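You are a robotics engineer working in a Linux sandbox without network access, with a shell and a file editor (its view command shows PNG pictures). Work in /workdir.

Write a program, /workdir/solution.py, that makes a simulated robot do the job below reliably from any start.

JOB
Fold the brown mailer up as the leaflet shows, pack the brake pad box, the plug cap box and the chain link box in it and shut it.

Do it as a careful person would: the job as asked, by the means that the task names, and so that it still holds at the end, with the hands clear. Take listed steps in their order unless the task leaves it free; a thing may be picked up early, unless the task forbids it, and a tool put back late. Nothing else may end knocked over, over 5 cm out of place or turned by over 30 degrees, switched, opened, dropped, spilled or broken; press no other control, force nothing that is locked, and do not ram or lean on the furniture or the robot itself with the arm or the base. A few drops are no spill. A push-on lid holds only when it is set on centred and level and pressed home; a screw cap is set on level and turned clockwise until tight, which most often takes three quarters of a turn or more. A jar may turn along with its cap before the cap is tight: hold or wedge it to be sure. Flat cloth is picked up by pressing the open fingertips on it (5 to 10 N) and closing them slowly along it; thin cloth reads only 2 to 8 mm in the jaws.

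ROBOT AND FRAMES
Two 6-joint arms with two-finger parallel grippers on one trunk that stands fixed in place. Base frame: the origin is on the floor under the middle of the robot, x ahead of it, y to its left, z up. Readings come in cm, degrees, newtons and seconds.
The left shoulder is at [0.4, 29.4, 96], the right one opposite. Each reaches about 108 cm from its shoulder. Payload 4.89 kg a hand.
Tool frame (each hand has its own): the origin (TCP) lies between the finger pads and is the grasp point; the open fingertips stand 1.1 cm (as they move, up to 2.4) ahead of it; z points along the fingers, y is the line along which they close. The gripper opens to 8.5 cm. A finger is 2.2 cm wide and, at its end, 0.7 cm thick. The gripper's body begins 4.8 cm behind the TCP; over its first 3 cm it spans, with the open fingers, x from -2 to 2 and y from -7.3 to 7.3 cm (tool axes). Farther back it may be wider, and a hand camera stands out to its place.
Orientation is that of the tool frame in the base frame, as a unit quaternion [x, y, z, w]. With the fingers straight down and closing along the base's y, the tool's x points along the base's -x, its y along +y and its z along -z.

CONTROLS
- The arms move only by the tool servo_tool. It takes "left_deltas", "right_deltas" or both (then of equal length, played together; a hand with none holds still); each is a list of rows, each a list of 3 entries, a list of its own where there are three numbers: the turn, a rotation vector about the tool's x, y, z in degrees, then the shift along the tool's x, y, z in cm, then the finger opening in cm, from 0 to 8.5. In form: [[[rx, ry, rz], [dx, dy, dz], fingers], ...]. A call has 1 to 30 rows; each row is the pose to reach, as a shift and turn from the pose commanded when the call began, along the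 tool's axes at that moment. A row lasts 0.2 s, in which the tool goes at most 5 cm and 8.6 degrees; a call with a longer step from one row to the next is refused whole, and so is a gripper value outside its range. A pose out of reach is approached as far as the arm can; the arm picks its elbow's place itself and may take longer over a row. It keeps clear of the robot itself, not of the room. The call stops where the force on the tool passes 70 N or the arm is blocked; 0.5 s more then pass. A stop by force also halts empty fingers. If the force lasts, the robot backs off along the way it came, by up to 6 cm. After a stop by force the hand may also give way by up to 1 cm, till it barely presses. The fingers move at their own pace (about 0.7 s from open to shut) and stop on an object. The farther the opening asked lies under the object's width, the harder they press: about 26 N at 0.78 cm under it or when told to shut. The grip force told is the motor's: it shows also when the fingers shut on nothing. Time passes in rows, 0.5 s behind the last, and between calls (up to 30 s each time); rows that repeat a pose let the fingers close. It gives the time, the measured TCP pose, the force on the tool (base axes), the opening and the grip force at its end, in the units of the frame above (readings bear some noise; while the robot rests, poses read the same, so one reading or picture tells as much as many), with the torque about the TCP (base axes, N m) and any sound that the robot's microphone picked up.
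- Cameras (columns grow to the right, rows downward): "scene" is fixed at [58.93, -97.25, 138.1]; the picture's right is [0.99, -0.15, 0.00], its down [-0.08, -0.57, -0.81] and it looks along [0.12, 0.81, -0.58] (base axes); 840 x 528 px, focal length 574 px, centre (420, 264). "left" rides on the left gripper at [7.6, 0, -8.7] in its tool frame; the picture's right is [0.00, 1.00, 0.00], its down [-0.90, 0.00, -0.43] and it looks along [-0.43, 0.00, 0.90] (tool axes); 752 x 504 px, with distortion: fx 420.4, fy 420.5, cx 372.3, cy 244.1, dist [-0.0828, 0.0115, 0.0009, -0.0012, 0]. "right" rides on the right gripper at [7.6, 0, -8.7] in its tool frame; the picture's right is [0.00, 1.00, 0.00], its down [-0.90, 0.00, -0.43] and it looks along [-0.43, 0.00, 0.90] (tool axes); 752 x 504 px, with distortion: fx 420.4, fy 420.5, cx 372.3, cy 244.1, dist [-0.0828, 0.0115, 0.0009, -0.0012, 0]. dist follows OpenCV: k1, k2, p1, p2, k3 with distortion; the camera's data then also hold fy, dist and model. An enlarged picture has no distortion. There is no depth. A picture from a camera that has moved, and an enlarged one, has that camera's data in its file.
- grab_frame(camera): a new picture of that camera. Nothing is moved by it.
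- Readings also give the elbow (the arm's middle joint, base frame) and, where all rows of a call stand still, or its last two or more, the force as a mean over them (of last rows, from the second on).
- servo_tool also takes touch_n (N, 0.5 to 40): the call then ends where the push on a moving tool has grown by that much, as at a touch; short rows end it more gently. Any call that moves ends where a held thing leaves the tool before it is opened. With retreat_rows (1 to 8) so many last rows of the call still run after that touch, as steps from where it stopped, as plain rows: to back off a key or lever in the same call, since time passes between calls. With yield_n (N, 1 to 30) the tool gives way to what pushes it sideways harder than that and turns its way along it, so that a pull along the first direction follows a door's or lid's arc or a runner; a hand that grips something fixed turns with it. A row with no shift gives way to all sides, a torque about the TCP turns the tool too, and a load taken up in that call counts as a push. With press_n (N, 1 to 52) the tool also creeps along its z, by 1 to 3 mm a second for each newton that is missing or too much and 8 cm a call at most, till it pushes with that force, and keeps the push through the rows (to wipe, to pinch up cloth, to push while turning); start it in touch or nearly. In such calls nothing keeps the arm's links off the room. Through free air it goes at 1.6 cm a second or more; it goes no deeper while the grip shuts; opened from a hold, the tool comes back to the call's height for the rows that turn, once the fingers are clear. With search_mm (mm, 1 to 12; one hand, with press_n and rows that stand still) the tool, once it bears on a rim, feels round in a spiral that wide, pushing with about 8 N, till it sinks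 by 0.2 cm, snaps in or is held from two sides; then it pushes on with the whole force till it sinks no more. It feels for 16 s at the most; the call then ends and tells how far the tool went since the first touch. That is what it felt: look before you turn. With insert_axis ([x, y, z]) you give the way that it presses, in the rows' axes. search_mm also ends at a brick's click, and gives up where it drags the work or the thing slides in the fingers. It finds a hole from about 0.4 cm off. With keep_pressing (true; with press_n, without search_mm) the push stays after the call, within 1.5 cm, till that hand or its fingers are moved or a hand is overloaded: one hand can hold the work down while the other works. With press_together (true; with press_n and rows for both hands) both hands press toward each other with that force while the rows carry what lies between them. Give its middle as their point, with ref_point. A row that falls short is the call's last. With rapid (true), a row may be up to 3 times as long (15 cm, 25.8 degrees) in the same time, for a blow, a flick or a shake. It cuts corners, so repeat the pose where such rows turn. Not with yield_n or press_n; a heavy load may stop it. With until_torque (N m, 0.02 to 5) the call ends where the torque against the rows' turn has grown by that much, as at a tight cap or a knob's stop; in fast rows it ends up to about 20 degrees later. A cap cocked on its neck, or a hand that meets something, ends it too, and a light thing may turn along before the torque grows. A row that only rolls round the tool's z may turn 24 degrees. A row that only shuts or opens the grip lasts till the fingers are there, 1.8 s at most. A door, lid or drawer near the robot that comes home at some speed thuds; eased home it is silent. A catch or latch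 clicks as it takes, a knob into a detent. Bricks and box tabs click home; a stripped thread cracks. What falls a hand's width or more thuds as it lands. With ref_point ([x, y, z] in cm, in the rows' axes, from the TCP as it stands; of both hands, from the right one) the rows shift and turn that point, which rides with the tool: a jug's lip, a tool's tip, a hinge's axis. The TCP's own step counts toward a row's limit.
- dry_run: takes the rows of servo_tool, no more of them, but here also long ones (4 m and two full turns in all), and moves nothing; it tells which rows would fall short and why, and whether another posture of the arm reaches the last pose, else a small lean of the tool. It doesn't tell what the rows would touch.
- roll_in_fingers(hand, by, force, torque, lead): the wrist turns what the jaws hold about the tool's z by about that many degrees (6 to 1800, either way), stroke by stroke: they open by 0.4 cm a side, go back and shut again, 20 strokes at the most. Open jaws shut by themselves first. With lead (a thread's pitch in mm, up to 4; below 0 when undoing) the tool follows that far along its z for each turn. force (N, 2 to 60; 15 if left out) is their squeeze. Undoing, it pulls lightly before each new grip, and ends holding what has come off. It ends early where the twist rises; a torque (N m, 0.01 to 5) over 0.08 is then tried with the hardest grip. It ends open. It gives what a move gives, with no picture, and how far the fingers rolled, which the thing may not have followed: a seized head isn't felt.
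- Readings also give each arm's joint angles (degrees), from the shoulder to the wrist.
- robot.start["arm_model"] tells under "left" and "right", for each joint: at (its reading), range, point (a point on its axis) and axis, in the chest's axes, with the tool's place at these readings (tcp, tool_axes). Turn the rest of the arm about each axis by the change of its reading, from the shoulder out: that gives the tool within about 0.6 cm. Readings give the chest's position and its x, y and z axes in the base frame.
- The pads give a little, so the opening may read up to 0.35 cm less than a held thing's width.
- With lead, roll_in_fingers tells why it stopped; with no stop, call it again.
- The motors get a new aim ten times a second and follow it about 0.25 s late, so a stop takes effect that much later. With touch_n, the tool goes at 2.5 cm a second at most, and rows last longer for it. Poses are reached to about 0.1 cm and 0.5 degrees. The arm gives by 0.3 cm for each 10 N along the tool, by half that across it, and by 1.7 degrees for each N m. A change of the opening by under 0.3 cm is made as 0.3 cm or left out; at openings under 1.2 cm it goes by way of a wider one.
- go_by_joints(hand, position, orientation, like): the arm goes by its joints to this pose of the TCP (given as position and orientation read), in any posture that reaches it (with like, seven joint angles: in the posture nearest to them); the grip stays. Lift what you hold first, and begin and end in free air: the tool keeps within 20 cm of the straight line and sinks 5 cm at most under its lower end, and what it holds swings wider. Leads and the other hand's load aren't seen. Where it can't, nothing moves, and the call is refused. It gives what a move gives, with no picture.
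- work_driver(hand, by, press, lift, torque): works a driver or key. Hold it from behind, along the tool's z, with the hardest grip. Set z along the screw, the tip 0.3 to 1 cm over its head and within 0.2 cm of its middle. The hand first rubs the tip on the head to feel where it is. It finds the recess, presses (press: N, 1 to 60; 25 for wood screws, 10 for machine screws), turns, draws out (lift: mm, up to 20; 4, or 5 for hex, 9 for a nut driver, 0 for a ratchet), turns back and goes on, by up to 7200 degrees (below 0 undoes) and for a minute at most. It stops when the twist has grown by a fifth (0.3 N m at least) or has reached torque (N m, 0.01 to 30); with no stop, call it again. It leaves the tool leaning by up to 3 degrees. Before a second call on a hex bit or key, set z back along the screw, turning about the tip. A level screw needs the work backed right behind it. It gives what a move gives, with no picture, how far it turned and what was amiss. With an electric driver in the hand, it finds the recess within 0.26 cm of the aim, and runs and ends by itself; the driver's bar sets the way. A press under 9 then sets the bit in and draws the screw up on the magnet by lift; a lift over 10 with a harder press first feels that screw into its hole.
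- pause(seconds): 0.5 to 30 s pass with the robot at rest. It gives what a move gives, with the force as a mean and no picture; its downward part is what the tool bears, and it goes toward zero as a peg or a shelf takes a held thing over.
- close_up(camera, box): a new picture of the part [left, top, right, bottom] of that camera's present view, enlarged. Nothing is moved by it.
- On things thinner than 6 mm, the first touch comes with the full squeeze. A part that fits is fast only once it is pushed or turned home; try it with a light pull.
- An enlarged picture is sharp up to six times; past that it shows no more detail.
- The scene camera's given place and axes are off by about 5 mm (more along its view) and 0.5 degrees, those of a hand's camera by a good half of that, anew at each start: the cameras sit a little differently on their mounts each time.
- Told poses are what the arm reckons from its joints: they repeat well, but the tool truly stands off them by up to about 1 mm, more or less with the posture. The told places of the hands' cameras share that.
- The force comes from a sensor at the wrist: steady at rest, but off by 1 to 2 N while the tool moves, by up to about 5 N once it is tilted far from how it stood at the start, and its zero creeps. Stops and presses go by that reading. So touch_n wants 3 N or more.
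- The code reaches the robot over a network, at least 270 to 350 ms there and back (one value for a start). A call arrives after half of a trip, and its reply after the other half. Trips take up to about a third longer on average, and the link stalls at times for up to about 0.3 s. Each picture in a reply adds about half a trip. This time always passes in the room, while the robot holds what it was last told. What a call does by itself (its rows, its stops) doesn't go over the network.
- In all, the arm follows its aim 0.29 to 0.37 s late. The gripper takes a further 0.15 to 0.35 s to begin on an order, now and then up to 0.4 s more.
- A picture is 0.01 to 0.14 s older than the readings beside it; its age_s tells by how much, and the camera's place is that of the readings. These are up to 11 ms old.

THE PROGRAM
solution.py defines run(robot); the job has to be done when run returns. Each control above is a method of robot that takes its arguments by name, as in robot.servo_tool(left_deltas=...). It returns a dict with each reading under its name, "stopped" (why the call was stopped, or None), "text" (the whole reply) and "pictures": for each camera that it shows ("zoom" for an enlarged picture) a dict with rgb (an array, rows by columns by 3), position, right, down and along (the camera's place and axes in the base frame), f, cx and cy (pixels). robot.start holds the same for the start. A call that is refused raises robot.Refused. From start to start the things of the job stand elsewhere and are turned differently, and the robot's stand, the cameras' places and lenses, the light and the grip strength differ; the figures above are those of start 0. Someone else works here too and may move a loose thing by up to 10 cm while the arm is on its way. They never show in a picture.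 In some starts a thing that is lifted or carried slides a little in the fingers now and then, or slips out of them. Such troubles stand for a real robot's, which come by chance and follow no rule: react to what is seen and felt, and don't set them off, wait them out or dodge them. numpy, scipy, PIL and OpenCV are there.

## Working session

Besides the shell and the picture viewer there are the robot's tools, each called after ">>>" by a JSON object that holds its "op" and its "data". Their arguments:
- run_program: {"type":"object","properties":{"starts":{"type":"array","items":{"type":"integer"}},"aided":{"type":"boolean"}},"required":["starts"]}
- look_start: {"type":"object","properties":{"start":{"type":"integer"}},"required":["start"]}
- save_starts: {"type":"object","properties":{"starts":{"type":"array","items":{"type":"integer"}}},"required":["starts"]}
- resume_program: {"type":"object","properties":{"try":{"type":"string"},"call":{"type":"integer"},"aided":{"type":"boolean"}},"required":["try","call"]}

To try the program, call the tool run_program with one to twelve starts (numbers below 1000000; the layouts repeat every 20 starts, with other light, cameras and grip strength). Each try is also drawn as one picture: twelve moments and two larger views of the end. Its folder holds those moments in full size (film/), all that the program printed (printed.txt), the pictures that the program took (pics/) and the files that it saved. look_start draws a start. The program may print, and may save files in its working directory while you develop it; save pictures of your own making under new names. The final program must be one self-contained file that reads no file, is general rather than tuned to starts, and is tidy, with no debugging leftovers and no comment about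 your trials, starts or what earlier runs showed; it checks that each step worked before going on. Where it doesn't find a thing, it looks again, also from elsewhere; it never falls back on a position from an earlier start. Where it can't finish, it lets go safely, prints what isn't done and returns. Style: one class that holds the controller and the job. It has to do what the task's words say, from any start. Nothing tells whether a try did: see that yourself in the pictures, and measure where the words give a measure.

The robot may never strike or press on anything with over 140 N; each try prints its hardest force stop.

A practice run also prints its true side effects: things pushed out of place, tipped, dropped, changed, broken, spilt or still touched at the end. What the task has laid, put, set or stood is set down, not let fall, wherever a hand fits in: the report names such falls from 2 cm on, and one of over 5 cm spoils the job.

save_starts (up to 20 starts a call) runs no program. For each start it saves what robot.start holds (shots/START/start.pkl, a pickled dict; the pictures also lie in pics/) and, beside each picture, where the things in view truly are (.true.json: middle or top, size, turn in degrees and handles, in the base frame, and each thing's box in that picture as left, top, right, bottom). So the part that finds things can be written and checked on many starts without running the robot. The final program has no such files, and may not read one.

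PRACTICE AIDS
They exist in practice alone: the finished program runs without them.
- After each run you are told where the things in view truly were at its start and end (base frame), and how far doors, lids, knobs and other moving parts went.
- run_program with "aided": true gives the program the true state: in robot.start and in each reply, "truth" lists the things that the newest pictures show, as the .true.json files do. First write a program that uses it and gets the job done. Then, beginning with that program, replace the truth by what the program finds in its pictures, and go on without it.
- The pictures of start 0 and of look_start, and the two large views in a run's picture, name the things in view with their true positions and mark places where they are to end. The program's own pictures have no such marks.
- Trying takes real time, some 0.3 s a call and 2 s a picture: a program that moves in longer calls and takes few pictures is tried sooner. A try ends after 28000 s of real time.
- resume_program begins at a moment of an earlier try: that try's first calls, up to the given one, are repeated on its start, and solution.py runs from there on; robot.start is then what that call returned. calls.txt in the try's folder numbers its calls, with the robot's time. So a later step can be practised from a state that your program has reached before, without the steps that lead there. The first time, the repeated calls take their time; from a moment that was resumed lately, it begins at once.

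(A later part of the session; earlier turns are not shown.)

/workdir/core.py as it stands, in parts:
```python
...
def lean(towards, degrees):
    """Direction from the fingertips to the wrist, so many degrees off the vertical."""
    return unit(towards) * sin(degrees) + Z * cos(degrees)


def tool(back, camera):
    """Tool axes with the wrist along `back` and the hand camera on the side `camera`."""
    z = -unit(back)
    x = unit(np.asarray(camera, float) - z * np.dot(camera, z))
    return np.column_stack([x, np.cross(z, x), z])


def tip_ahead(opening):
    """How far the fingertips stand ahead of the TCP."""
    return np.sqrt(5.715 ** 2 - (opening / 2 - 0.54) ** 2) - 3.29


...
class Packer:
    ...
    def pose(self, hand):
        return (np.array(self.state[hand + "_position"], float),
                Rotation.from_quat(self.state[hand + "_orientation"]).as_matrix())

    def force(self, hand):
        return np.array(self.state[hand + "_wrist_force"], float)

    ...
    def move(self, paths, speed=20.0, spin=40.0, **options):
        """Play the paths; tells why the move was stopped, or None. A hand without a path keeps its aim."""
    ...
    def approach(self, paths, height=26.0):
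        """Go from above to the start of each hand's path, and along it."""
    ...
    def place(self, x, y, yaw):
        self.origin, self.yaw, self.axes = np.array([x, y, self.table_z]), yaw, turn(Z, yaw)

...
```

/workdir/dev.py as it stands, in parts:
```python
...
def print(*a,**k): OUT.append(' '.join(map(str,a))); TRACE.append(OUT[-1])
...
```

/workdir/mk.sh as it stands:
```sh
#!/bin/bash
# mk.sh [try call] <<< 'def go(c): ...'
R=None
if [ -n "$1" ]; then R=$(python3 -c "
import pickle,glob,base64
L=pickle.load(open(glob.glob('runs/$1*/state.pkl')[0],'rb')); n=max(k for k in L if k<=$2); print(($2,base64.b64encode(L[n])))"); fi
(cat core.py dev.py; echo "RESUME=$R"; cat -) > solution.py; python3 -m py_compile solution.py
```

>>> {"op": "run_program", "data": {"starts": [4,11,18,19], "aided": true}}

```text
start 4: the program ran to its end; ended at 140 s after 63 calls; force stops 0; side effects: none; picture: runs/033_start4/film.png
truly, at the start (base frame, cm): brown mailer middle [80.2, -3.6, 74.1], turned 9.0 degrees; brake pad box middle [78.7, 40.6, 74.8], turned -93.0 degrees; brown mailer inside top [80.2, -3.2, 74.3], turned 9.0 degrees; plug cap box middle [77.3, -34.6, 74.8], turned -133.0 degrees; chain link box middle [65.3, -19.5, 74.8], turned 131.0 degrees; brown mailer left lid wing middle [67.0, 12.2, 74.1], turned to 0.0 degrees (shut 90.0, open 0.0); brown mailer tuck flap middle [76.1, 22.1, 74.1], turned to -0.0 degrees (shut 90.0, open 0.0); brown mailer left inner wall middle [60.8, -6.7, 74.1], turned to 0.0 degrees (shut 90.0, open 0.0); brown mailer lid middle [77.4, 13.9, 74.1], turned to -0.0 degrees (shut 90.0, open 0.0); brown mailer left back ear middle [67.5, 3.3, 74.1], turned to 0.0 degrees (shut 90.0, open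 0.0); brown mailer left wall top middle [64.3, -6.1, 74.1], turned to -0.0 degrees (shut 90.0, open 0.0); brown mailer left front ear middle [70.3, -14.0, 74.1], turned to -0.0 degrees (shut 90.0, open 0.0); brown mailer left outer wall middle [67.8, -5.5, 74.1], turned to -0.0 degrees (shut 90.0, open 0.0); brown mailer back wall middle [78.8, 5.3, 74.1], turned to -0.0 degrees (shut 90.0, open 0.0); brown mailer right lid wing middle [87.9, 15.6, 74.1], turned to 0.0 degrees (shut 90.0, open 0.0); brown mailer front wall middle [81.7, -12.3, 74.1], turned to 0.0 degrees (shut 90.0, open 0.0)
truly, at the end (base frame, cm): brown mailer middle [60.5, 0.1, 74.2], turned -90.0 degrees; brake pad box middle [78.7, 40.6, 74.8], turned -93.0 degrees; brown mailer inside top [60.9, 0.1, 74.3], turned -90.0 degrees; plug cap box middle [77.3, -34.6, 74.8], turned -133.0 degrees; chain link box middle [65.8, -33.0, 74.8], turned -180.0 degrees; brown mailer right inner wall middle [60.5, -19.7, 74.2], turned to -0.0 degrees (shut 90.0, open 0.0); brown mailer left inner wall middle [60.4, 19.8, 74.2], turned to 0.0 degrees (shut 90.0, open 0.0); brown mailer right wall top middle [60.5, -16.1, 74.2], turned to 0.3 degrees (shut 90.0, open 0.0); brown mailer left wall top middle [60.4, 16.2, 74.2], turned to 0.1 degrees (shut 90.0, open 0.0); brown mailer left front ear middle [51.7, 11.5, 74.1], turned to 0.0 degrees (shut 90.0, open 0.0); brown mailer right front ear middle [51.7, -11.5, 74.1], turned to -1.5 degrees (shut 90.0, open 0.0); brown mailer right outer wall middle [60.5, -12.5, 74.2], turned to -0.0 degrees (shut 90.0, open 0.0); brown mailer left outer wall middle [60.4, 12.7, 74.2], turned to -0.0 degrees (shut 90.0, open 0.0)
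truly, parts that move: brown mailer left lid wing turns from 90 (shut) to 0 (open) degrees: 0 at the start, 0 to 0 on the way, 0 at the end; brown mailer tuck flap turns from 90 (shut) to 0 (open) degrees: -0 at the start, -0 to -0 on the way, 0 at the end; brown mailer left inner wall turns from 90 (shut) to 0 (open) degrees: 0 at the start, 0 to 0 on the way, 0 at the end; brown mailer lid turns from 90 (shut) to 0 (open) degrees: -0 at the start, -0 to -0 on the way, -0 at the end; brown mailer left back ear turns from 90 (shut) to 0 (open) degrees: 0 at the start, 0 to 0 on the way, 0 at the end; brown mailer left wall top turns from 90 (shut) to 0 (open) degrees: -0 at the start, -0 to 0.1 on the way, 0.1 at the end; brown mailer left front ear turns from 90 (shut) to 0 (open) degrees: -0 at the start, -0 to -0 on the way, 0 at the end; brown mailer left outer wall turns from 90 (shut) to 0 (open) degrees: -0 at the start, -0 to -0 on the way, -0 at the end

start 11: the program ran to its end; ended at 135 s after 54 calls; force stops 0; side effects: none; picture: runs/033_start11/film.png
truly, at the start (base frame, cm): brown mailer middle [80.5, 16.2, 74.1], turned -172.0 degrees; brake pad box middle [80.5, 36.4, 74.8], turned 16.0 degrees; brown mailer inside top [80.6, 15.8, 74.3], turned -172.0 degrees; plug cap box middle [64.8, -14.5, 74.8], turned -91.0 degrees; chain link box middle [90.0, -25.4, 74.8], turned -92.0 degrees; brown mailer right front ear middle [68.0, 23.3, 74.1], turned to -0.0 degrees (shut 90.0, open 0.0); brown mailer right lid wing middle [72.3, -2.7, 74.1], turned to 0.0 degrees (shut 90.0, open 0.0); brown mailer front wall middle [79.3, 25.0, 74.1], turned to 0.0 degrees (shut 90.0, open 0.0); brown mailer tuck flap middle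 [83.9, -9.6, 74.1], turned to -0.0 degrees (shut 90.0, open 0.0); brown mailer lid middle [82.8, -1.3, 74.1], turned to -0.0 degrees (shut 90.0, open 0.0); brown mailer right back ear middle [70.3, 6.0, 74.1], turned to 0.0 degrees (shut 90.0, open 0.0); brown mailer right outer wall middle [68.0, 14.5, 74.1], turned to -0.0 degrees (shut 90.0, open 0.0); brown mailer right wall top middle [64.5, 14.0, 74.1], turned to 0.0 degrees (shut 90.0, open 0.0); brown mailer right inner wall middle [61.0, 13.6, 74.1], turned to 0.0 degrees (shut 90.0, open 0.0); brown mailer left front ear middle [90.8, 26.4, 74.1], turned to -0.0 degrees (shut 90.0, open 0.0); brown mailer back wall middle [81.7, 7.3, 74.1], turned to -0.0 degrees (shut 90.0, open 0.0)
truly, at the end (base frame, cm): brown mailer middle [60.3, 0.0, 74.2], turned -90.0 degrees; brake pad box middle [80.5, 36.4, 74.8], turned 16.0 degrees; brown mailer inside top [60.7, 0.0, 74.3], turned -90.0 degrees; plug cap box middle [64.9, -32.9, 74.8], turned 180.0 degrees; chain link box middle [90.1, -28.9, 74.8], turned -180.0 degrees; brown mailer right inner wall middle [60.3, -19.7, 74.2], turned to -0.0 degrees (shut 90.0, open 0.0); brown mailer left inner wall middle [60.3, 19.8, 74.2], turned to 0.0 degrees (shut 90.0, open 0.0); brown mailer left wall top middle [60.3, 16.2, 74.2], turned to 0.0 degrees (shut 90.0, open 0.0); brown mailer right wall top middle [60.3, -16.1, 74.2], turned to 0.4 degrees (shut 90.0, open 0.0); brown mailer left front ear middle [51.5, 11.6, 74.2], turned to 0.0 degrees (shut 90.0, open 0.0); brown mailer right front ear middle [51.5, -11.4, 74.2], turned to 0.0 degrees (shut 90.0, open 0.0); brown mailer left outer wall middle [60.3, 12.6, 74.2], turned to -0.0 degrees (shut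 90.0, open 0.0); brown mailer right outer wall middle [60.3, -12.6, 74.2], turned to -0.0 degrees (shut 90.0, open 0.0)
truly, parts that move: brown mailer right front ear turns from 90 (shut) to 0 (open) degrees: -0 at the start, -0 to -0 on the way, 0 at the end; brown mailer right lid wing turns from 90 (shut) to 0 (open) degrees: 0 at the start, 0 to 0 on the way, 0 at the end; brown mailer front wall turns from 90 (shut) to 0 (open) degrees: 0 at the start, 0 to 0 on the way, -0 at the end; brown mailer tuck flap turns from 90 (shut) to 0 (open) degrees: -0 at the start, -0 to -0 on the way, 0 at the end; brown mailer lid turns from 90 (shut) to 0 (open) degrees: -0 at the start, -0 to -0 on the way, 0 at the end; brown mailer right back ear turns from 90 (shut) to 0 (open) degrees: 0 at the start, 0 to 0.1 on the way, 0 at the end; brown mailer right outer wall turns from 90 (shut) to 0 (open) degrees: -0 at the start, -0 to -0 on the way, -0 at the end; brown mailer right wall top turns from 90 (shut) to 0 (open) degrees: 0 at the start, 0 to 0.4 on the way, 0.4 at the end

start 18: the program ran to its end; ended at 355 s after 188 calls; force stops 0; side effects: none; picture: runs/033_start18/film.png
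truly, at the start (base frame, cm): brown mailer middle [87.6, 7.6, 74.1], turned 75.0 degrees; brake pad box middle [78.0, 35.9, 74.8], turned -62.0 degrees; brown mailer inside top [87.2, 7.7, 74.3], turned 75.0 degrees; plug cap box middle [70.9, -28.6, 74.8], turned -46.0 degrees; chain link box middle [69.2, -19.4, 74.8], turned 155.0 degrees; brown mailer right lid wing middle [73.2, 22.3, 74.1], turned to 0.0 degrees (shut 90.0, open 0.0); brown mailer left inner wall middle [82.7, -11.5, 74.1], turned to 0.0 degrees (shut 90.0, open 0.0); brown mailer tuck flap middle [62.4, 14.1, 74.1], turned to -0.0 degrees (shut 90.0, open 0.0); brown mailer left wall top middle [83.5, -8.1, 74.1], turned to 0.0 degrees (shut 90.0, open 0.0); brown mailer left back ear middle [76.2, -1.4, 74.1], turned to 0.0 degrees (shut 90.0, open 0.0); brown mailer lid middle [70.5, 12.0, 74.1], turned to -0.0 degrees (shut 90.0, open 0.0); brown mailer right back ear middle [82.0, 20.9, 74.1], turned to 0.0 degrees (shut 90.0, open 0.0); brown mailer left outer wall middle [84.4, -4.6, 74.1], turned to -0.0 degrees (shut 90.0, open 0.0); brown mailer left lid wing middle [67.9, 1.7, 74.1], turned to 0.0 degrees (shut 90.0, open 0.0); brown mailer back wall middle [79.0, 9.8, 74.1], turned to -0.0 degrees (shut 90.0, open 0.0); brown mailer left front ear middle [93.2, -5.8, 74.1], turned to -0.0 degrees (shut 90.0, open 0.0)
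truly, at the end (base frame, cm): brown mailer middle [65.7, -0.7, 74.2], turned -84.0 degrees; brake pad box middle [78.0, 35.9, 74.8], turned -62.0 degrees; brown mailer inside top [66.1, -0.7, 74.3], turned -84.0 degrees; plug cap box middle [70.1, -35.0, 74.8], turned 0.0 degrees; chain link box middle [82.1, -34.9, 74.8], turned -180.0 degrees; brown mailer left inner wall middle [63.6, 18.9, 74.2], turned to -0.0 degrees (shut 90.0, open 0.0); brown mailer right front ear middle [58.2, -13.1, 74.0], turned to -1.5 degrees (shut 90.0, open 0.0); brown mailer left wall top middle [64.0, 15.3, 74.2], turned to 0.0 degrees (shut 90.0, open 0.0); brown mailer left front ear middle [55.7, 9.8, 74.1], turned to 0.0 degrees (shut 90.0, open 0.0); brown mailer right inner wall middle [67.8, -20.3, 74.2], turned to -0.0 degrees (shut 90.0, open 0.0); brown mailer left outer wall middle [64.3, 11.8, 74.2], turned to -0.0 degrees (shut 90.0, open 0.0); brown mailer right wall top middle [67.4, -16.8, 74.2], turned to 0.7 degrees (shut 90.0, open 0.0)
truly, parts that move: brown mailer right lid wing turns from 90 (shut) to 0 (open) degrees: 0 at the start, 0 to 0 on the way, 0 at the end; brown mailer left inner wall turns from 90 (shut) to 0 (open) degrees: 0 at the start, 0 to 0 on the way, -0 at the end; brown mailer tuck flap turns from 90 (shut) to 0 (open) degrees: -0 at the start, -0 to -0 on the way, 0 at the end; brown mailer left wall top turns from 90 (shut) to 0 (open) degrees: 0 at the start, 0 to 0 on the way, 0 at the end; brown mailer left back ear turns from 90 (shut) to 0 (open) degrees: 0 at the start, 0 to 0.2 on the way, 0.2 at the end; brown mailer lid turns from 90 (shut) to 0 (open) degrees: -0 at the start, -0 to -0 on the way, 0 at the end; brown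 mailer right back ear turns from 90 (shut) to 0 (open) degrees: 0 at the start, 0 to 0.1 on the way, 0 at the end; brown mailer left outer wall turns from 90 (shut) to 0 (open) degrees: -0 at the start, -0 to -0 on the way, -0 at the end
line_up
    raise RuntimeError("the blank could not be brought to the table's edge")
RuntimeError: the blank could not be brought to the table's edge

start 19: the program ran to its end; ended at 109 s after 43 calls; force stops 0; side effects: none; picture: runs/033_start19/film.png
truly, at the start (base frame, cm): brown mailer middle [80.7, -18.6, 74.1], turned -3.0 degrees; brake pad box middle [69.8, 32.7, 74.8], turned 65.0 degrees; brown mailer inside top [80.7, -18.2, 74.3], turned -3.0 degrees; plug cap box middle [82.6, -38.0, 74.8], turned -59.0 degrees; chain link box middle [69.3, -38.8, 74.8], turned 93.0 degrees; brown mailer left front ear middle [68.8, -26.7, 74.1], turned to -0.0 degrees (shut 90.0, open 0.0); brown mailer front wall middle [80.2, -27.4, 74.1], turned to 0.0 degrees (shut 90.0, open 0.0); brown mailer left wall top middle [64.5, -17.7, 74.1], turned to -0.0 degrees (shut 90.0, open 0.0); brown mailer left lid wing middle [71.0, -0.4, 74.1], turned to 0.0 degrees (shut 90.0, open 0.0); brown mailer left outer wall middle [68.1, -17.9, 74.1], turned to -0.0 degrees (shut 90.0, open 0.0); brown mailer left inner wall middle [61.0, -17.5, 74.1], turned to 0.0 degrees (shut 90.0, open 0.0); brown mailer left back ear middle [69.7, -9.2, 74.1], turned to 0.0 degrees (shut 90.0, open 0.0); brown mailer tuck flap middle [82.1, 7.4, 74.1], turned to -0.0 degrees (shut 90.0, open 0.0); brown mailer right front ear middle [91.7, -27.9, 74.1], turned to -0.0 degrees (shut 90.0, open 0.0); brown mailer lid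 middle [81.6, -0.9, 74.1], turned to -0.0 degrees (shut 90.0, open 0.0)
truly, at the end (base frame, cm): brown mailer middle [60.4, 0.1, 74.2], turned -90.0 degrees; brake pad box middle [69.8, 32.7, 74.8], turned 65.0 degrees; brown mailer inside top [60.8, 0.1, 74.3], turned -90.0 degrees; plug cap box middle [83.1, -41.0, 74.8], turned 0.0 degrees; chain link box middle [69.3, -38.8, 74.8], turned 93.0 degrees; brown mailer left inner wall middle [60.4, 19.8, 74.2], turned to 0.0 degrees (shut 90.0, open 0.0); brown mailer right inner wall middle [60.3, -19.7, 74.2], turned to 0.0 degrees (shut 90.0, open 0.0); brown mailer left wall top middle [60.4, 16.2, 74.2], turned to 0.0 degrees (shut 90.0, open 0.0); brown mailer right wall top middle [60.3, -16.1, 74.2], turned to 0.1 degrees (shut 90.0, open 0.0); brown mailer left front ear middle [51.6, 11.6, 74.1], turned to 0.0 degrees (shut 90.0, open 0.0); brown mailer right front ear middle [51.6, -11.4, 74.2], turned to 0.1 degrees (shut 90.0, open 0.0); brown mailer left outer wall middle [60.4, 12.7, 74.2], turned to -0.0 degrees (shut 90.0, open 0.0); brown mailer right outer wall middle [60.3, -12.5, 74.2], turned to -0.0 degrees (shut 90.0, open 0.0)
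truly, parts that move: brown mailer left front ear turns from 90 (shut) to 0 (open) degrees: -0 at the start, -0 to -0 on the way, 0 at the end; brown mailer front wall turns from 90 (shut) to 0 (open) degrees: 0 at the start, 0 to 0 on the way, -0 at the end; brown mailer left wall top turns from 90 (shut) to 0 (open) degrees: -0 at the start, -0 to -0 on the way, 0 at the end; brown mailer left lid wing turns from 90 (shut) to 0 (open) degrees: 0 at the start, 0 to 0 on the way, 0 at the end; brown mailer left outer wall turns from 90 (shut) to 0 (open) degrees: -0 at the start, -0 to -0 on the way, -0 at the end; brown mailer left inner wall turns from 90 (shut) to 0 (open) degrees: 0 at the start, 0 to 0 on the way, 0 at the end; brown mailer left back ear turns from 90 (shut) to 0 (open) degrees: 0 at the start, 0 to 0.1 on the way, 0 at the end; brown mailer tuck flap turns from 90 (shut) to 0 (open) degrees: -0 at the start, -0 to -0 on the way, 0 at the end
```

```bash
cd /workdir; for d in $(ls -d runs/* | tail -4); do echo $d; cat $d/log.txt; done
```

```text
runs/033_start11
   find_blank  3 [ 79.88  16.44 188.    74.88]
   find_edge  9 58.20000000000026
   find_box brake 9 [80.9  36.3  18.75]
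   find_box plug  9 [ 65.   -14.45  90.  ]
   find_box chain 9 [ 90.45 -24.9   86.25]
   find_box chain 11 [ 89.5  -25.5   88.75]
   find_box plug  22 [ 64.2  -14.5   89.38]
   find_blank  34 [ 79.88  16.5  188.    74.8 ]
   find_box brake 34 [80.95 36.35 17.5 ]
   find_box plug  34 [ 65.15 -32.7    2.5 ]
   find_box chain 34 [ 90.6 -28.6 175. ]
   mismatch  37 0.04142171036965336
  [shove ] #44  pose [ 68.5    0.   -90.31] tilt 0 off [0.  0.2] -0.3
   mismatch  47 0.005836143163438699
  [shove ] #51  pose [ 60.3   0.  -90. ] tilt 0 off [0.  0.1] 0.0
   find_blank  54 [ 59.75   0.31 270.31  74.87]
table 73.99056900911876
runs/033_start18
   find_blank  3 [87.56  7.5  75.81 73.62]
   find_edge  9 63.10000000000033
   find_box brake 9 [ 78.1   35.8  118.75]
   find_box plug  9 [ 70.95 -28.95 134.38]
   find_box chain 9 [ 69.3  -19.6  156.25]
   find_box plug  11 [ 70.9 -28.6 135. ]
   find_box chain 22 [ 69.2 -19.4 155. ]
   find_blank  34 [87.56  7.5  75.81 73.65]
   find_box brake 34 [ 78.   35.8 120. ]
   find_box plug  34 [ 70.   -35.35   0.62]
   find_box chain 34 [ 82.2 -35.2   2.5]
   mismatch  37 0.00211143019860167
  [shove ] #43  pose [81.  -8.4  0. ] tilt 0 off [-0.07 -0.  ] 0.3
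   find_blank  46 [81.   -8.56  0.19 73.71]
   find_box brake 46 [ 77.95  35.8  117.5 ]
   find_box plug  46 [ 70.05 -35.3    0.  ]
   find_box chain 46 [ 82.15 -35.15  -0.62]
   mismatch  49 0.0009720785289419972
  [shove ] #55  pose [ 71.5   -3.   -69.34] tilt 0 off [3.   1.22] 20.7
   mismatch  58 0.2098051170677217
  [shove ] #62  pose [ 66.6   -2.8  -67.29] tilt 0 off [2.8 1.5] 22.7
   find_blank  65 [ 66.5   -2.94 292.56  73.77]
   find_blank  68 [ 66.5   -3.   292.75  73.84]
   find_box brake 68 [ 78.1  35.8 117.5]
   find_box plug  68 [ 70.   -35.35   0.62]
   find_box chain 68 [ 82.2 -35.2  -2.5]
   mismatch  71 0.0014029698210306387
  [shove ] #75  pose [ 64.8   -1.6  -81.35] tilt 0 off [1.6  1.56] 8.7
   mismatch  78 0.0391638667476856
  [shove ] #82  pose [ 65.9   -1.1  -82.91] tilt 0 off [1.1 0.8] 7.1
   find_blank  85 [ 65.75  -1.25 277.5   73.84]
   find_blank  88 [ 65.75  -1.25 277.5   73.84]
   find_box brake 88 [ 78.   35.9 117.5]
   find_box plug  88 [ 70.1  -35.3    1.88]
   find_box chain 88 [ 82.2 -35.2   0. ]
   mismatch  91 0.0029680078272324283
  [shove ] #95  pose [ 65.8   -1.2  -82.34] tilt 0 off [1.2  1.13] 7.7
   mismatch  98 0.03575684277813786
  [shove ] #102  pose [ 65.8   -0.9  -82.61] tilt 0 off [0.9 0.7] 7.4
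   find_blank  105 [ 65.62  -1.12 277.31  73.9 ]
   find_blank  108 [ 65.69  -1.12 277.5   73.84]
   find_box brake 108 [ 78.1   35.8  118.12]
   find_box plug  108 [ 70.05 -35.35   0.  ]
   find_box chain 108 [ 82.2  -35.2    1.25]
   mismatch  111 0.0027967248520305646
  [shove ] #115  pose [ 65.7   -1.1  -82.61] tilt 0 off [1.1  1.09] 7.4
   mismatch  118 0.03358644339538612
  [shove ] #122  pose [ 65.7   -0.9  -82.61] tilt 0 off [0.9 0.6] 7.4
   find_blank  125 [ 65.56  -1.12 277.31  73.9 ]
   find_blank  128 [ 65.5   -1.12 277.31  73.96]
   find_box brake 128 [ 78.    35.8  120.62]
   find_box plug  128 [ 70.35 -35.35   1.88]
   find_box chain 128 [ 82.2  -35.15   0.  ]
   mismatch  131 0.003582277441777729
  [shove ] #135  pose [ 65.6   -1.1  -82.61] tilt 0 off [1.1  1.15] 7.4
   mismatch  138 0.03306263081915871
  [shove ] #142  pose [ 65.8   -0.9  -82.91] tilt 0 off [0.9 0.7] 7.1
   find_blank  145 [ 65.62  -1.12 277.31  73.9 ]
   find_blank  148 [ 65.62  -1.12 277.31  73.9 ]
   find_box brake 148 [ 78.1  35.8 117.5]
   find_box plug  148 [ 70.45 -35.35   1.25]
   find_box chain 148 [ 82.1 -35.2   0. ]
   mismatch  151 0.0028404101167998595
  [shove ] #155  pose [ 65.7   -1.   -83.22] tilt 0 off [1.   1.12] 6.8
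   mismatch  158 0.03041175199056917
  [shove ] #162  pose [ 65.7   -0.8  -83.22] tilt 0 off [0.8 0.6] 6.8
   find_blank  165 [ 65.5   -0.94 276.56  73.96]
   find_blank  168 [ 65.5   -0.94 276.56  73.96]
   find_box brake 168 [ 78.05  35.8  120.  ]
   find_box plug  168 None
   find_box plug  171 [ 70.2  -35.25  -0.62]
   find_box chain 171 [ 82.25 -35.15   0.  ]
   mismatch  174 0.003193042125700703
  [shove ] #178  pose [ 65.6   -0.9  -83.25] tilt 0 off [0.9  1.05] 6.7
   mismatch  181 0.026575195445142873
  [shove ] #185  pose [ 65.7   -0.7  -83.83] tilt 0 off [0.7 0.6] 6.2
   find_blank  188 [ 65.5   -0.94 276.    73.9 ]
Traceback (most recent call last):
  File "solution.py", line 948, in run
    try: go(c)
         ~~^^^
  File "solution.py", line 956, in go
    c.line_up(); print('table',c.table_z)
    ~~~~~~~~~^^
  File "solution.py", line 631, in line_up
    raise RuntimeError("the blank could not be brought to the table's edge")
RuntimeError: the blank could not be brought to the table's edge

runs/033_start19
   find_blank  3 [ 80.69 -18.5  356.56  73.69]
   find_edge  9 58.250000000000256
   find_box brake 9 [70.2  32.7  64.38]
   find_box plug  9 [ 82.7  -37.65 122.5 ]
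   find_box chain 9 [ 69.3  -38.5   93.12]
   find_box plug  11 [ 82.6  -37.85 121.25]
   find_blank  23 [ 80.69 -18.5  356.75  73.67]
   find_box brake 23 [70.2  32.65 63.75]
   find_box plug  23 [ 82.8  -40.85  -1.25]
   find_box chain 23 [ 69.2 -38.4  97.5]
   mismatch  26 0.006130094221818595
  [shove ] #33  pose [ 68.6    0.   -89.69] tilt 0 off [0.   0.25] 0.3
   mismatch  36 0.006640791909984333
  [shove ] #40  pose [ 60.4    0.1  -90.31] tilt 0 off [-0.1   0.15] -0.3
   find_blank  43 [ 60.38   0.06 269.88  73.86]
table 73.98056900911875
runs/033_start4
   find_blank  3 [80.19 -4.06  9.12 74.75]
   find_edge  9 58.350000000000264
   find_box brake 9 [79.2 40.2 87.5]
   find_box plug  9 [ 77.65 -35.    48.12]
   find_box chain 9 [ 65.6 -20.  140. ]
   find_box chain 11 [ 65.5  -19.6  130.62]
   find_blank  23 [80.12 -4.    9.31 74.8 ]
   find_box brake 23 [79.15 40.15 88.12]
   find_box plug  23 [ 77.9 -34.7  47.5]
   find_box chain 23 [ 66.05 -33.1    0.62]
   mismatch  26 0.027989838268770707
  [shove ] #33  pose [ 69.7   -2.4  -73.42] tilt 0 off [2.4  1.25] 16.6
   mismatch  36 0.1674314483582835
  [shove ] #40  pose [ 64.2   -2.1  -76.34] tilt 0 off [2.1  3.85] 13.7
   find_blank  43 [ 64.25  -2.69 283.81  74.74]
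   find_blank  46 [ 64.25  -2.69 283.81  74.74]
   find_box brake 46 [79.2  40.15 87.5 ]
   find_box plug  46 [ 77.6  -35.05  46.88]
   find_box chain 46 [ 66.1  -33.15   0.62]
   mismatch  49 0.010321126080660025
  [shove ] #53  pose [ 62.4    0.   -89.69] tilt 0 off [0.   0.25] 0.3
   mismatch  56 0.005827503228209309
  [shove ] #60  pose [ 60.5    0.1  -89.69] tilt 0 off [-0.1   0.15] 0.3
   find_blank  63 [ 60.38  -0.5  270.5   74.8 ]
table 73.98556900911875
```

```bash
cd /workdir && grep shove runs/033_start18/trace.txt | grep -v '^  ' | sed 's/ e g/ g/g; s/  */ /g' | sed -n 1,28p; grep shove runs/033_start4/trace.txt | grep -v '^  ' | sed 's/ e g/ g/g; s/  */ /g'; ls runs/033_start18/pics | grep png | tr '\n' ' ' | cut -c1-900
```

```text
35 shove |l F[0. 0. 0.6] g0.0 |r F[ 0.8 0.4 -0.1] g0.0
38 shove |l F[2.4 1.6 3.4] g0.0 |r F[0.6 0.5 0.5] g0.0
39 shove |l F[-1.4 1.4 2.6] g0.0 |r F[1.4 1.6 2. ] g0.0
40 shove |l F[0.4 0.6 0.4] g0.0 |r F[0.1 0.6 0.2] g0.0
41 shove |l F[1.9 2. 3.2] g0.0 |r F[-0.1 0.1 -0.1] g0.0
42 shove |l F[1.8 0.2 0.9] g0.0 |r F[ 0. 0. -0.5] g0.0
47 shove |l F[-0.4 0.2 0.3] g0.0 |r F[-0.5 1.3 0.8] g0.0
50 shove |l F[-1.4 2.2 3.5] g0.0 |r F[-0.5 0.6 0.6] g0.0
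51 shove |l F[ 0.6 -0.6 2.7] g0.0 |r F[-0.1 2.7 5.6] g0.0
52 shove |l F[ 0.5 -2.2 3.2] g0.0 |r F[1.1 2.5 7.4] g0.0
53 shove |l F[ 0.7 -2.3 3.2] g0.0 |r F[2.1 2.3 7.2] g0.0
54 shove |l F[-0.1 0.2 0.2] g0.0 |r F[-0.2 -0.1 -0.1] g0.0
56 shove |l F[ 0.3 -0.5 0.8] g0.0 |r F[-0.3 -0.4 -0.1] g0.0
59 shove |l F[-2.6 1.5 2.6] g0.0 |r F[2.3 2.1 5.4] g0.0
60 shove |l F[-1.1 2. 3.3] g0.0 |r F[-0.1 3.1 5.1] g0.0
61 shove |l F[-0.2 0. 0. ] g0.0 |r F[-0. -0.1 -0.5] g0.0
69 shove |l F[0.1 0.2 1.1] g0.0 |r F[-0.1 0.1 -0.3] g0.0
72 shove |l F[-2. 1.7 2.6] g0.0 |r F[-0.2 0.1 -0.4] g0.0
73 shove |l F[-0.1 -3. 4.5] g0.0 |r F[-0.4 0.5 0.2] g0.0
74 shove |l F[-0.3 0.2 -0.5] g0.0 |r F[-0.4 -0.3 -0.4] g0.0
76 shove |l F[-0.6 -0. 0.7] g0.0 |r F[-0.3 -0.1 0.3] g0.0
79 shove |l F[-4.1 1.9 2.7] g0.0 |r F[2.5 1.7 5.8] g0.0
80 shove |l F[-2.7 -2.3 3.1] g0.0 |r F[ 1. -3.5 7. ] g0.0
81 shove |l F[-0.5 -0.7 0.2] g0.0 |r F[ 0.3 0.1 -0.9] g0.0
89 shove |l F[-0.7 0.2 1. ] g0.0 |r F[0. 0.1 0. ] g0.0
92 shove |l F[-2.2 1.7 3. ] g0.0 |r F[ 0.1 -0.2 0.1] g0.0
93 shove |l F[ 0.2 -2.5 4.2] g0.0 |r F[ 0.1 0.6 -0.2] g0.0
94 shove |l F[-0.4 -0. 0. ] g0.0 |r F[-0.2 -0. -0.3] g0.0
24 shove |l F[-0.4 0.9 0.5] g0.0 |r F[-0.9 1. -0.9] g0.0
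27 shove |l F[-2.3 0.9 1.8] g0.0 |r F[0.1 1.1 0.6] g0.0
28 shove |l F[-0. -1. -0.2] g0.0 |r F[-1.5 2.1 5.6] g0.0
29 shove |l F[ 0.3 -1.5 1.6] g0.0 |r F[0.6 3.5 7.8] g0.0
30 shove |l F[-0.1 -0.6 -0.1] g0.0 |r F[1.4 2.8 8.4] g0.0
31 shove |l F[-0.3 -0.6 0.4] g0.0 |r F[1.6 2.7 7.9] g0.0
32 shove |l F[-1. -0.6 -0.3] g0.0 |r F[-0.5 -0.5 -0.7] g0.0
34 shove |l F[-0.1 -0.3 0.1] g0.0 |r F[-0.3 -0.3 0.4] g0.0
37 shove |l F[-4.6 -0.2 -0.3] g0.0 |r F[2.5 1.9 5.7] g0.0
38 shove |l F[-0.8 0.4 -0.1] g0.0 |r F[0. 2.7 5.6] g0.0
39 shove |l F[-1.2 -0.6 -0.4] g0.0 |r F[-0.6 -0.6 -1. ] g0.0
47 shove |l F[-0.8 -1.3 0.7] g0.0 |r F[-0.5 0. -0.2] g0.0
50 shove |l F[-0.5 0.1 0.1] g0.0 |r F[ 0.3 -0.6 0.7] g0.0
51 shove |l F[-1.4 0.1 -0.6] g0.0 |r F[ 0.3 0.1 -0.4] g0.0
52 shove |l F[-0.2 -0.4 -0.1] g0.0 |r F[-0.4 -0. -1.1] g0.0
54 shove |l F[-0.6 -0.5 -0.2] g0.0 |r F[-0.2 -0.5 0.3] g0.0
57 shove |l F[-0.8 0.2 -0.7] g0.0 |r F[-0.2 -0.1 0.1] g0.0
58 shove |l F[-0.9 -0.1 0.5] g0.0 |r F[-0.4 0.5 -0.4] g0.0
59 shove |l F[-0.3 0. 0.1] g0.0 |r F[-0.5 0. -0.8] g0.0
000_left.png 000_right.png 000_scene.png 002_left.png 003_right.png 015_right.png 029_right.png 044_left.png 045_right.png 048_left.png 049_right.png 058_scene.png 060_left.png 061_right.png 064_left.png 065_right.png 074_scene.png 076_left.png 077_right.png 082_scene.png 084_left.png 085_right.png 087_left.png 088_right.png 091_left.png 092_right.png 097_scene.png 099_left.png 100_right.png 105_scene.png 107_left.png 108_right.png 110_left.png 111_right.png 114_left.png 115_right.png 119_scene.png 121_left.png 122_right.png 126_scene.png 128_left.png 129_right.png 131_left.png 132_right.png 135_left.png 136_right.png 140_scene.png 142_left.png 143_right.png 147_scene.png 149_left.png 150_right.png 152_left.png 153_right.png 155_left.png 156_right.png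 161_scene.png 163_left.png 164_right.png 168_scene.png 170_left.png 171_right.png 173_left.png 174_right.png 176_left.png 177_right.png 18
```

View /workdir/runs/033_start18/film.png

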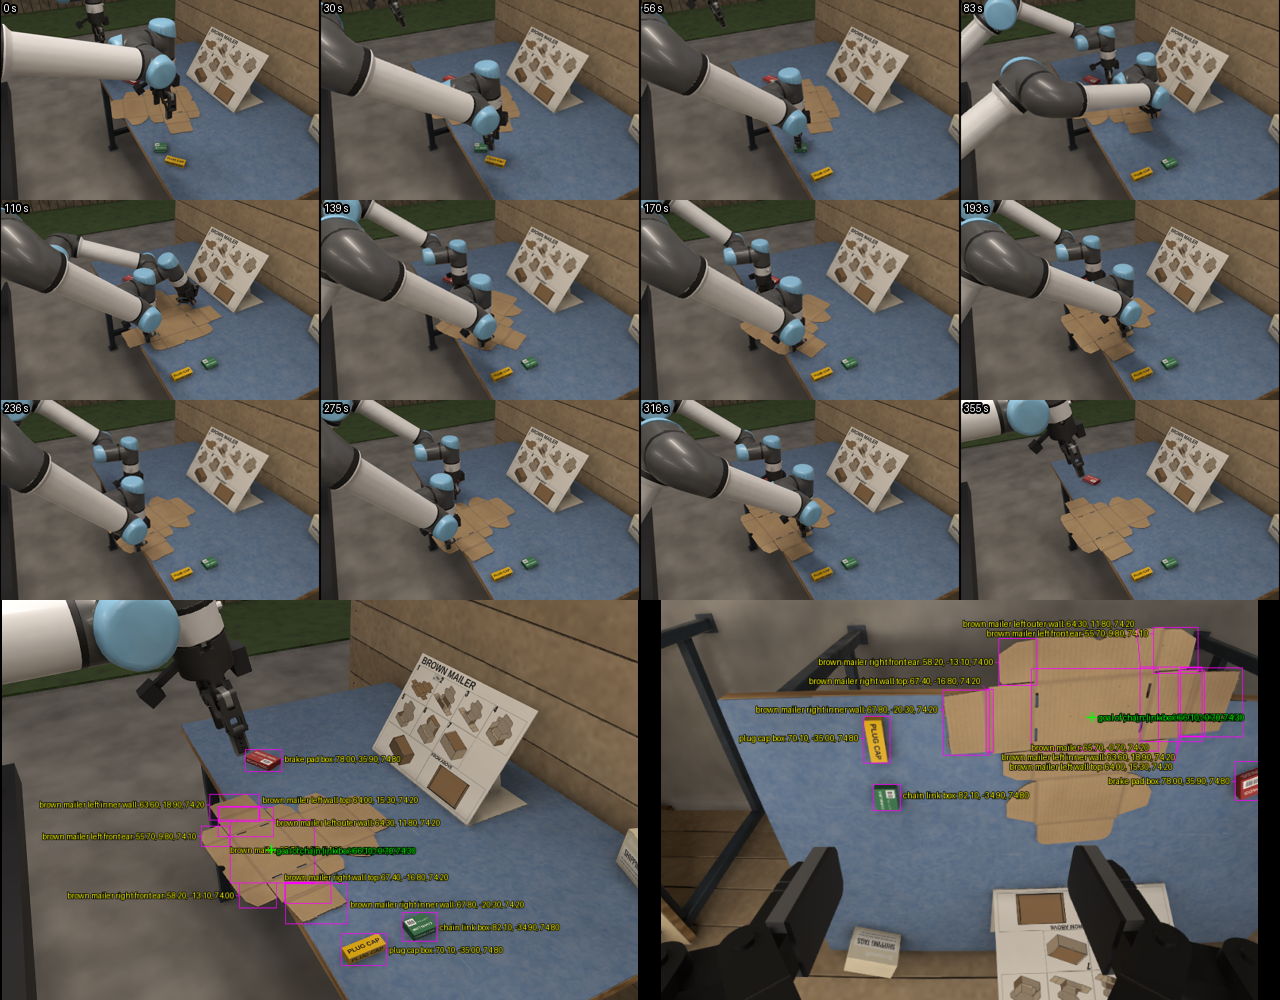

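```bash
cd /workdir && ./mk.sh <<'E'
def go(c):
    c.place(0,0,0)
    for h,spot,cases in (('right',[92,-25,74],((0,-X),(12,-X),(25,-X),(12,-Y),(25,-Y))),('right',[66,-40,74],((0,-X),)),('left',[92,28,74],((0,-X),(25,-X))),('left',[66,28,74],((0,-X),))):
        for l,cam in cases:
            R=tool(lean(-X,l),cam); s=(np.abs(R)@[1.1,0.65,0])[2]; spot=np.array(spot,float)
            P=lambda z:(spot+Z*(z+s)-R[:,2]*tip_ahead(0),R,0)
            c.approach({h:[P(1.5)]},height=6); out=[]
            for z in (0.1,-0.1,-0.3):
                c.move({h:[P(z)]*4},speed=3); out.append((c.force(h)[2],(c.pose(h)[0]-c.aim[h][0])[2]))
            print(h,spot,l,cam,np.array(out).ravel())
            c.move({h:[P(1.5)]})
E
```

```text
(no output)
```

>>> {"op": "run_program", "data": {"starts": [4], "aided": true}}

```text
start 4: the program ran to its end; ended at 88 s after 45 calls; force stops 0; side effects: none; picture: runs/034_start4/film.png
truly, at the start (base frame, cm): brown mailer middle [80.2, -3.6, 74.1], turned 9.0 degrees; brake pad box middle [78.7, 40.6, 74.8], turned -93.0 degrees; brown mailer inside top [80.2, -3.2, 74.3], turned 9.0 degrees; plug cap box middle [77.3, -34.6, 74.8], turned -133.0 degrees; chain link box middle [65.3, -19.5, 74.8], turned 131.0 degrees; brown mailer left lid wing middle [67.0, 12.2, 74.1], turned to 0.0 degrees (shut 90.0, open 0.0); brown mailer tuck flap middle [76.1, 22.1, 74.1], turned to -0.0 degrees (shut 90.0, open 0.0); brown mailer left inner wall middle [60.8, -6.7, 74.1], turned to 0.0 degrees (shut 90.0, open 0.0); brown mailer lid middle [77.4, 13.9, 74.1], turned to -0.0 degrees (shut 90.0, open 0.0); brown mailer left back ear middle [67.5, 3.3, 74.1], turned to 0.0 degrees (shut 90.0, open 0.0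); brown mailer left wall top middle [64.3, -6.1, 74.1], turned to -0.0 degrees (shut 90.0, open 0.0); brown mailer left front ear middle [70.3, -14.0, 74.1], turned to -0.0 degrees (shut 90.0, open 0.0); brown mailer left outer wall middle [67.8, -5.5, 74.1], turned to -0.0 degrees (shut 90.0, open 0.0); brown mailer back wall middle [78.8, 5.3, 74.1], turned to -0.0 degrees (shut 90.0, open 0.0); brown mailer right lid wing middle [87.9, 15.6, 74.1], turned to 0.0 degrees (shut 90.0, open 0.0); brown mailer front wall middle [81.7, -12.3, 74.1], turned to 0.0 degrees (shut 90.0, open 0.0)
truly, at the end (base frame, cm): brown mailer middle [80.2, -3.6, 74.1], turned 9.0 degrees; brake pad box middle [78.7, 40.6, 74.8], turned -93.0 degrees; brown mailer inside top [80.2, -3.2, 74.3], turned 9.0 degrees; plug cap box middle [77.3, -34.6, 74.8], turned -133.0 degrees; chain link box middle [65.3, -19.5, 74.8], turned 131.0 degrees; brown mailer tuck flap middle [76.1, 22.1, 74.1], turned to -0.0 degrees (shut 90.0, open 0.0); brown mailer left lid wing middle [67.0, 12.2, 74.1], turned to 0.0 degrees (shut 90.0, open 0.0); brown mailer lid middle [77.4, 13.9, 74.1], turned to -0.0 degrees (shut 90.0, open 0.0); brown mailer left back ear middle [67.5, 3.3, 74.1], turned to 0.0 degrees (shut 90.0, open 0.0); brown mailer right lid wing middle [87.9, 15.6, 74.1], turned to 0.0 degrees (shut 90.0, open 0.0); brown mailer back wall middle [78.8, 5.3, 74.1], turned to -0.0 degrees (shut 90.0, open 0.0); brown mailer left front ear middle [70.3, -14.0, 74.1], turned to -0.0 degrees (shut 90.0, open 0.0); brown mailer front wall middle [81.7, -12.3, 74.1], turned to 0.0 degrees (shut 90.0, open 0.0); brown mailer right back ear middle [90.2, 6.9, 74.1], turned to 0.0 degrees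 (shut 90.0, open 0.0); brown mailer left outer wall middle [67.8, -5.5, 74.1], turned to -0.0 degrees (shut 90.0, open 0.0); brown mailer left inner wall middle [60.8, -6.7, 74.1], turned to 0.0 degrees (shut 90.0, open 0.0)
truly, parts that move: brown mailer left lid wing turns from 90 (shut) to 0 (open) degrees: 0 at the start, 0 to 0 on the way, 0 at the end; brown mailer tuck flap turns from 90 (shut) to 0 (open) degrees: -0 at the start, -0 to -0 on the way, -0 at the end; brown mailer left inner wall turns from 90 (shut) to 0 (open) degrees: 0 at the start, 0 to 0 on the way, 0 at the end; brown mailer lid turns from 90 (shut) to 0 (open) degrees: -0 at the start, -0 to -0 on the way, -0 at the end; brown mailer left back ear turns from 90 (shut) to 0 (open) degrees: 0 at the start, 0 to 0 on the way, 0 at the end; brown mailer left wall top turns from 90 (shut) to 0 (open) degrees: -0 at the start, -0 to -0 on the way, -0 at the end; brown mailer left front ear turns from 90 (shut) to 0 (open) degrees: -0 at the start, -0 to -0 on the way, -0 at the end; brown mailer left outer wall turns from 90 (shut) to 0 (open) degrees: -0 at the start, -0 to -0 on the way, -0 at the end
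```

```bash
cd /workdir; cat $(ls -d runs/* | tail -1)/log.txt
```

```text
right [ 92. -25.  74.] 0 [-1. -0. -0.] [0.3  0.   3.   0.05 5.9  0.25]
right [ 92. -25.  74.] 12 [-1. -0. -0.] [-0.1   0.03  2.6   0.08  5.8   0.28]
right [ 92. -25.  74.] 25 [-1. -0. -0.] [-0.5   0.03  1.7   0.06  5.7   0.26]
right [ 92. -25.  74.] 12 [-0. -1. -0.] [ 0.2  -0.04  0.9   0.01  3.6   0.2 ]
right [ 92. -25.  74.] 25 [-0. -1. -0.] [-0.4   0.   -0.6  -0.02  2.3   0.15]
right [ 66. -40.  74.] 0 [-1. -0. -0.] [ 0.3  -0.06  3.5   0.06  7.3   0.26]
left [92. 28. 74.] 0 [-1. -0. -0.] [ 0.2  -0.03  2.8   0.08  5.9   0.28]
left [92. 28. 74.] 25 [-1. -0. -0.] [ 0.5  -0.03  3.8   0.08  6.8   0.28]
left [66. 28. 74.] 0 [-1. -0. -0.] [ 0.9  -0.01  3.    0.09  7.7   0.29]
```

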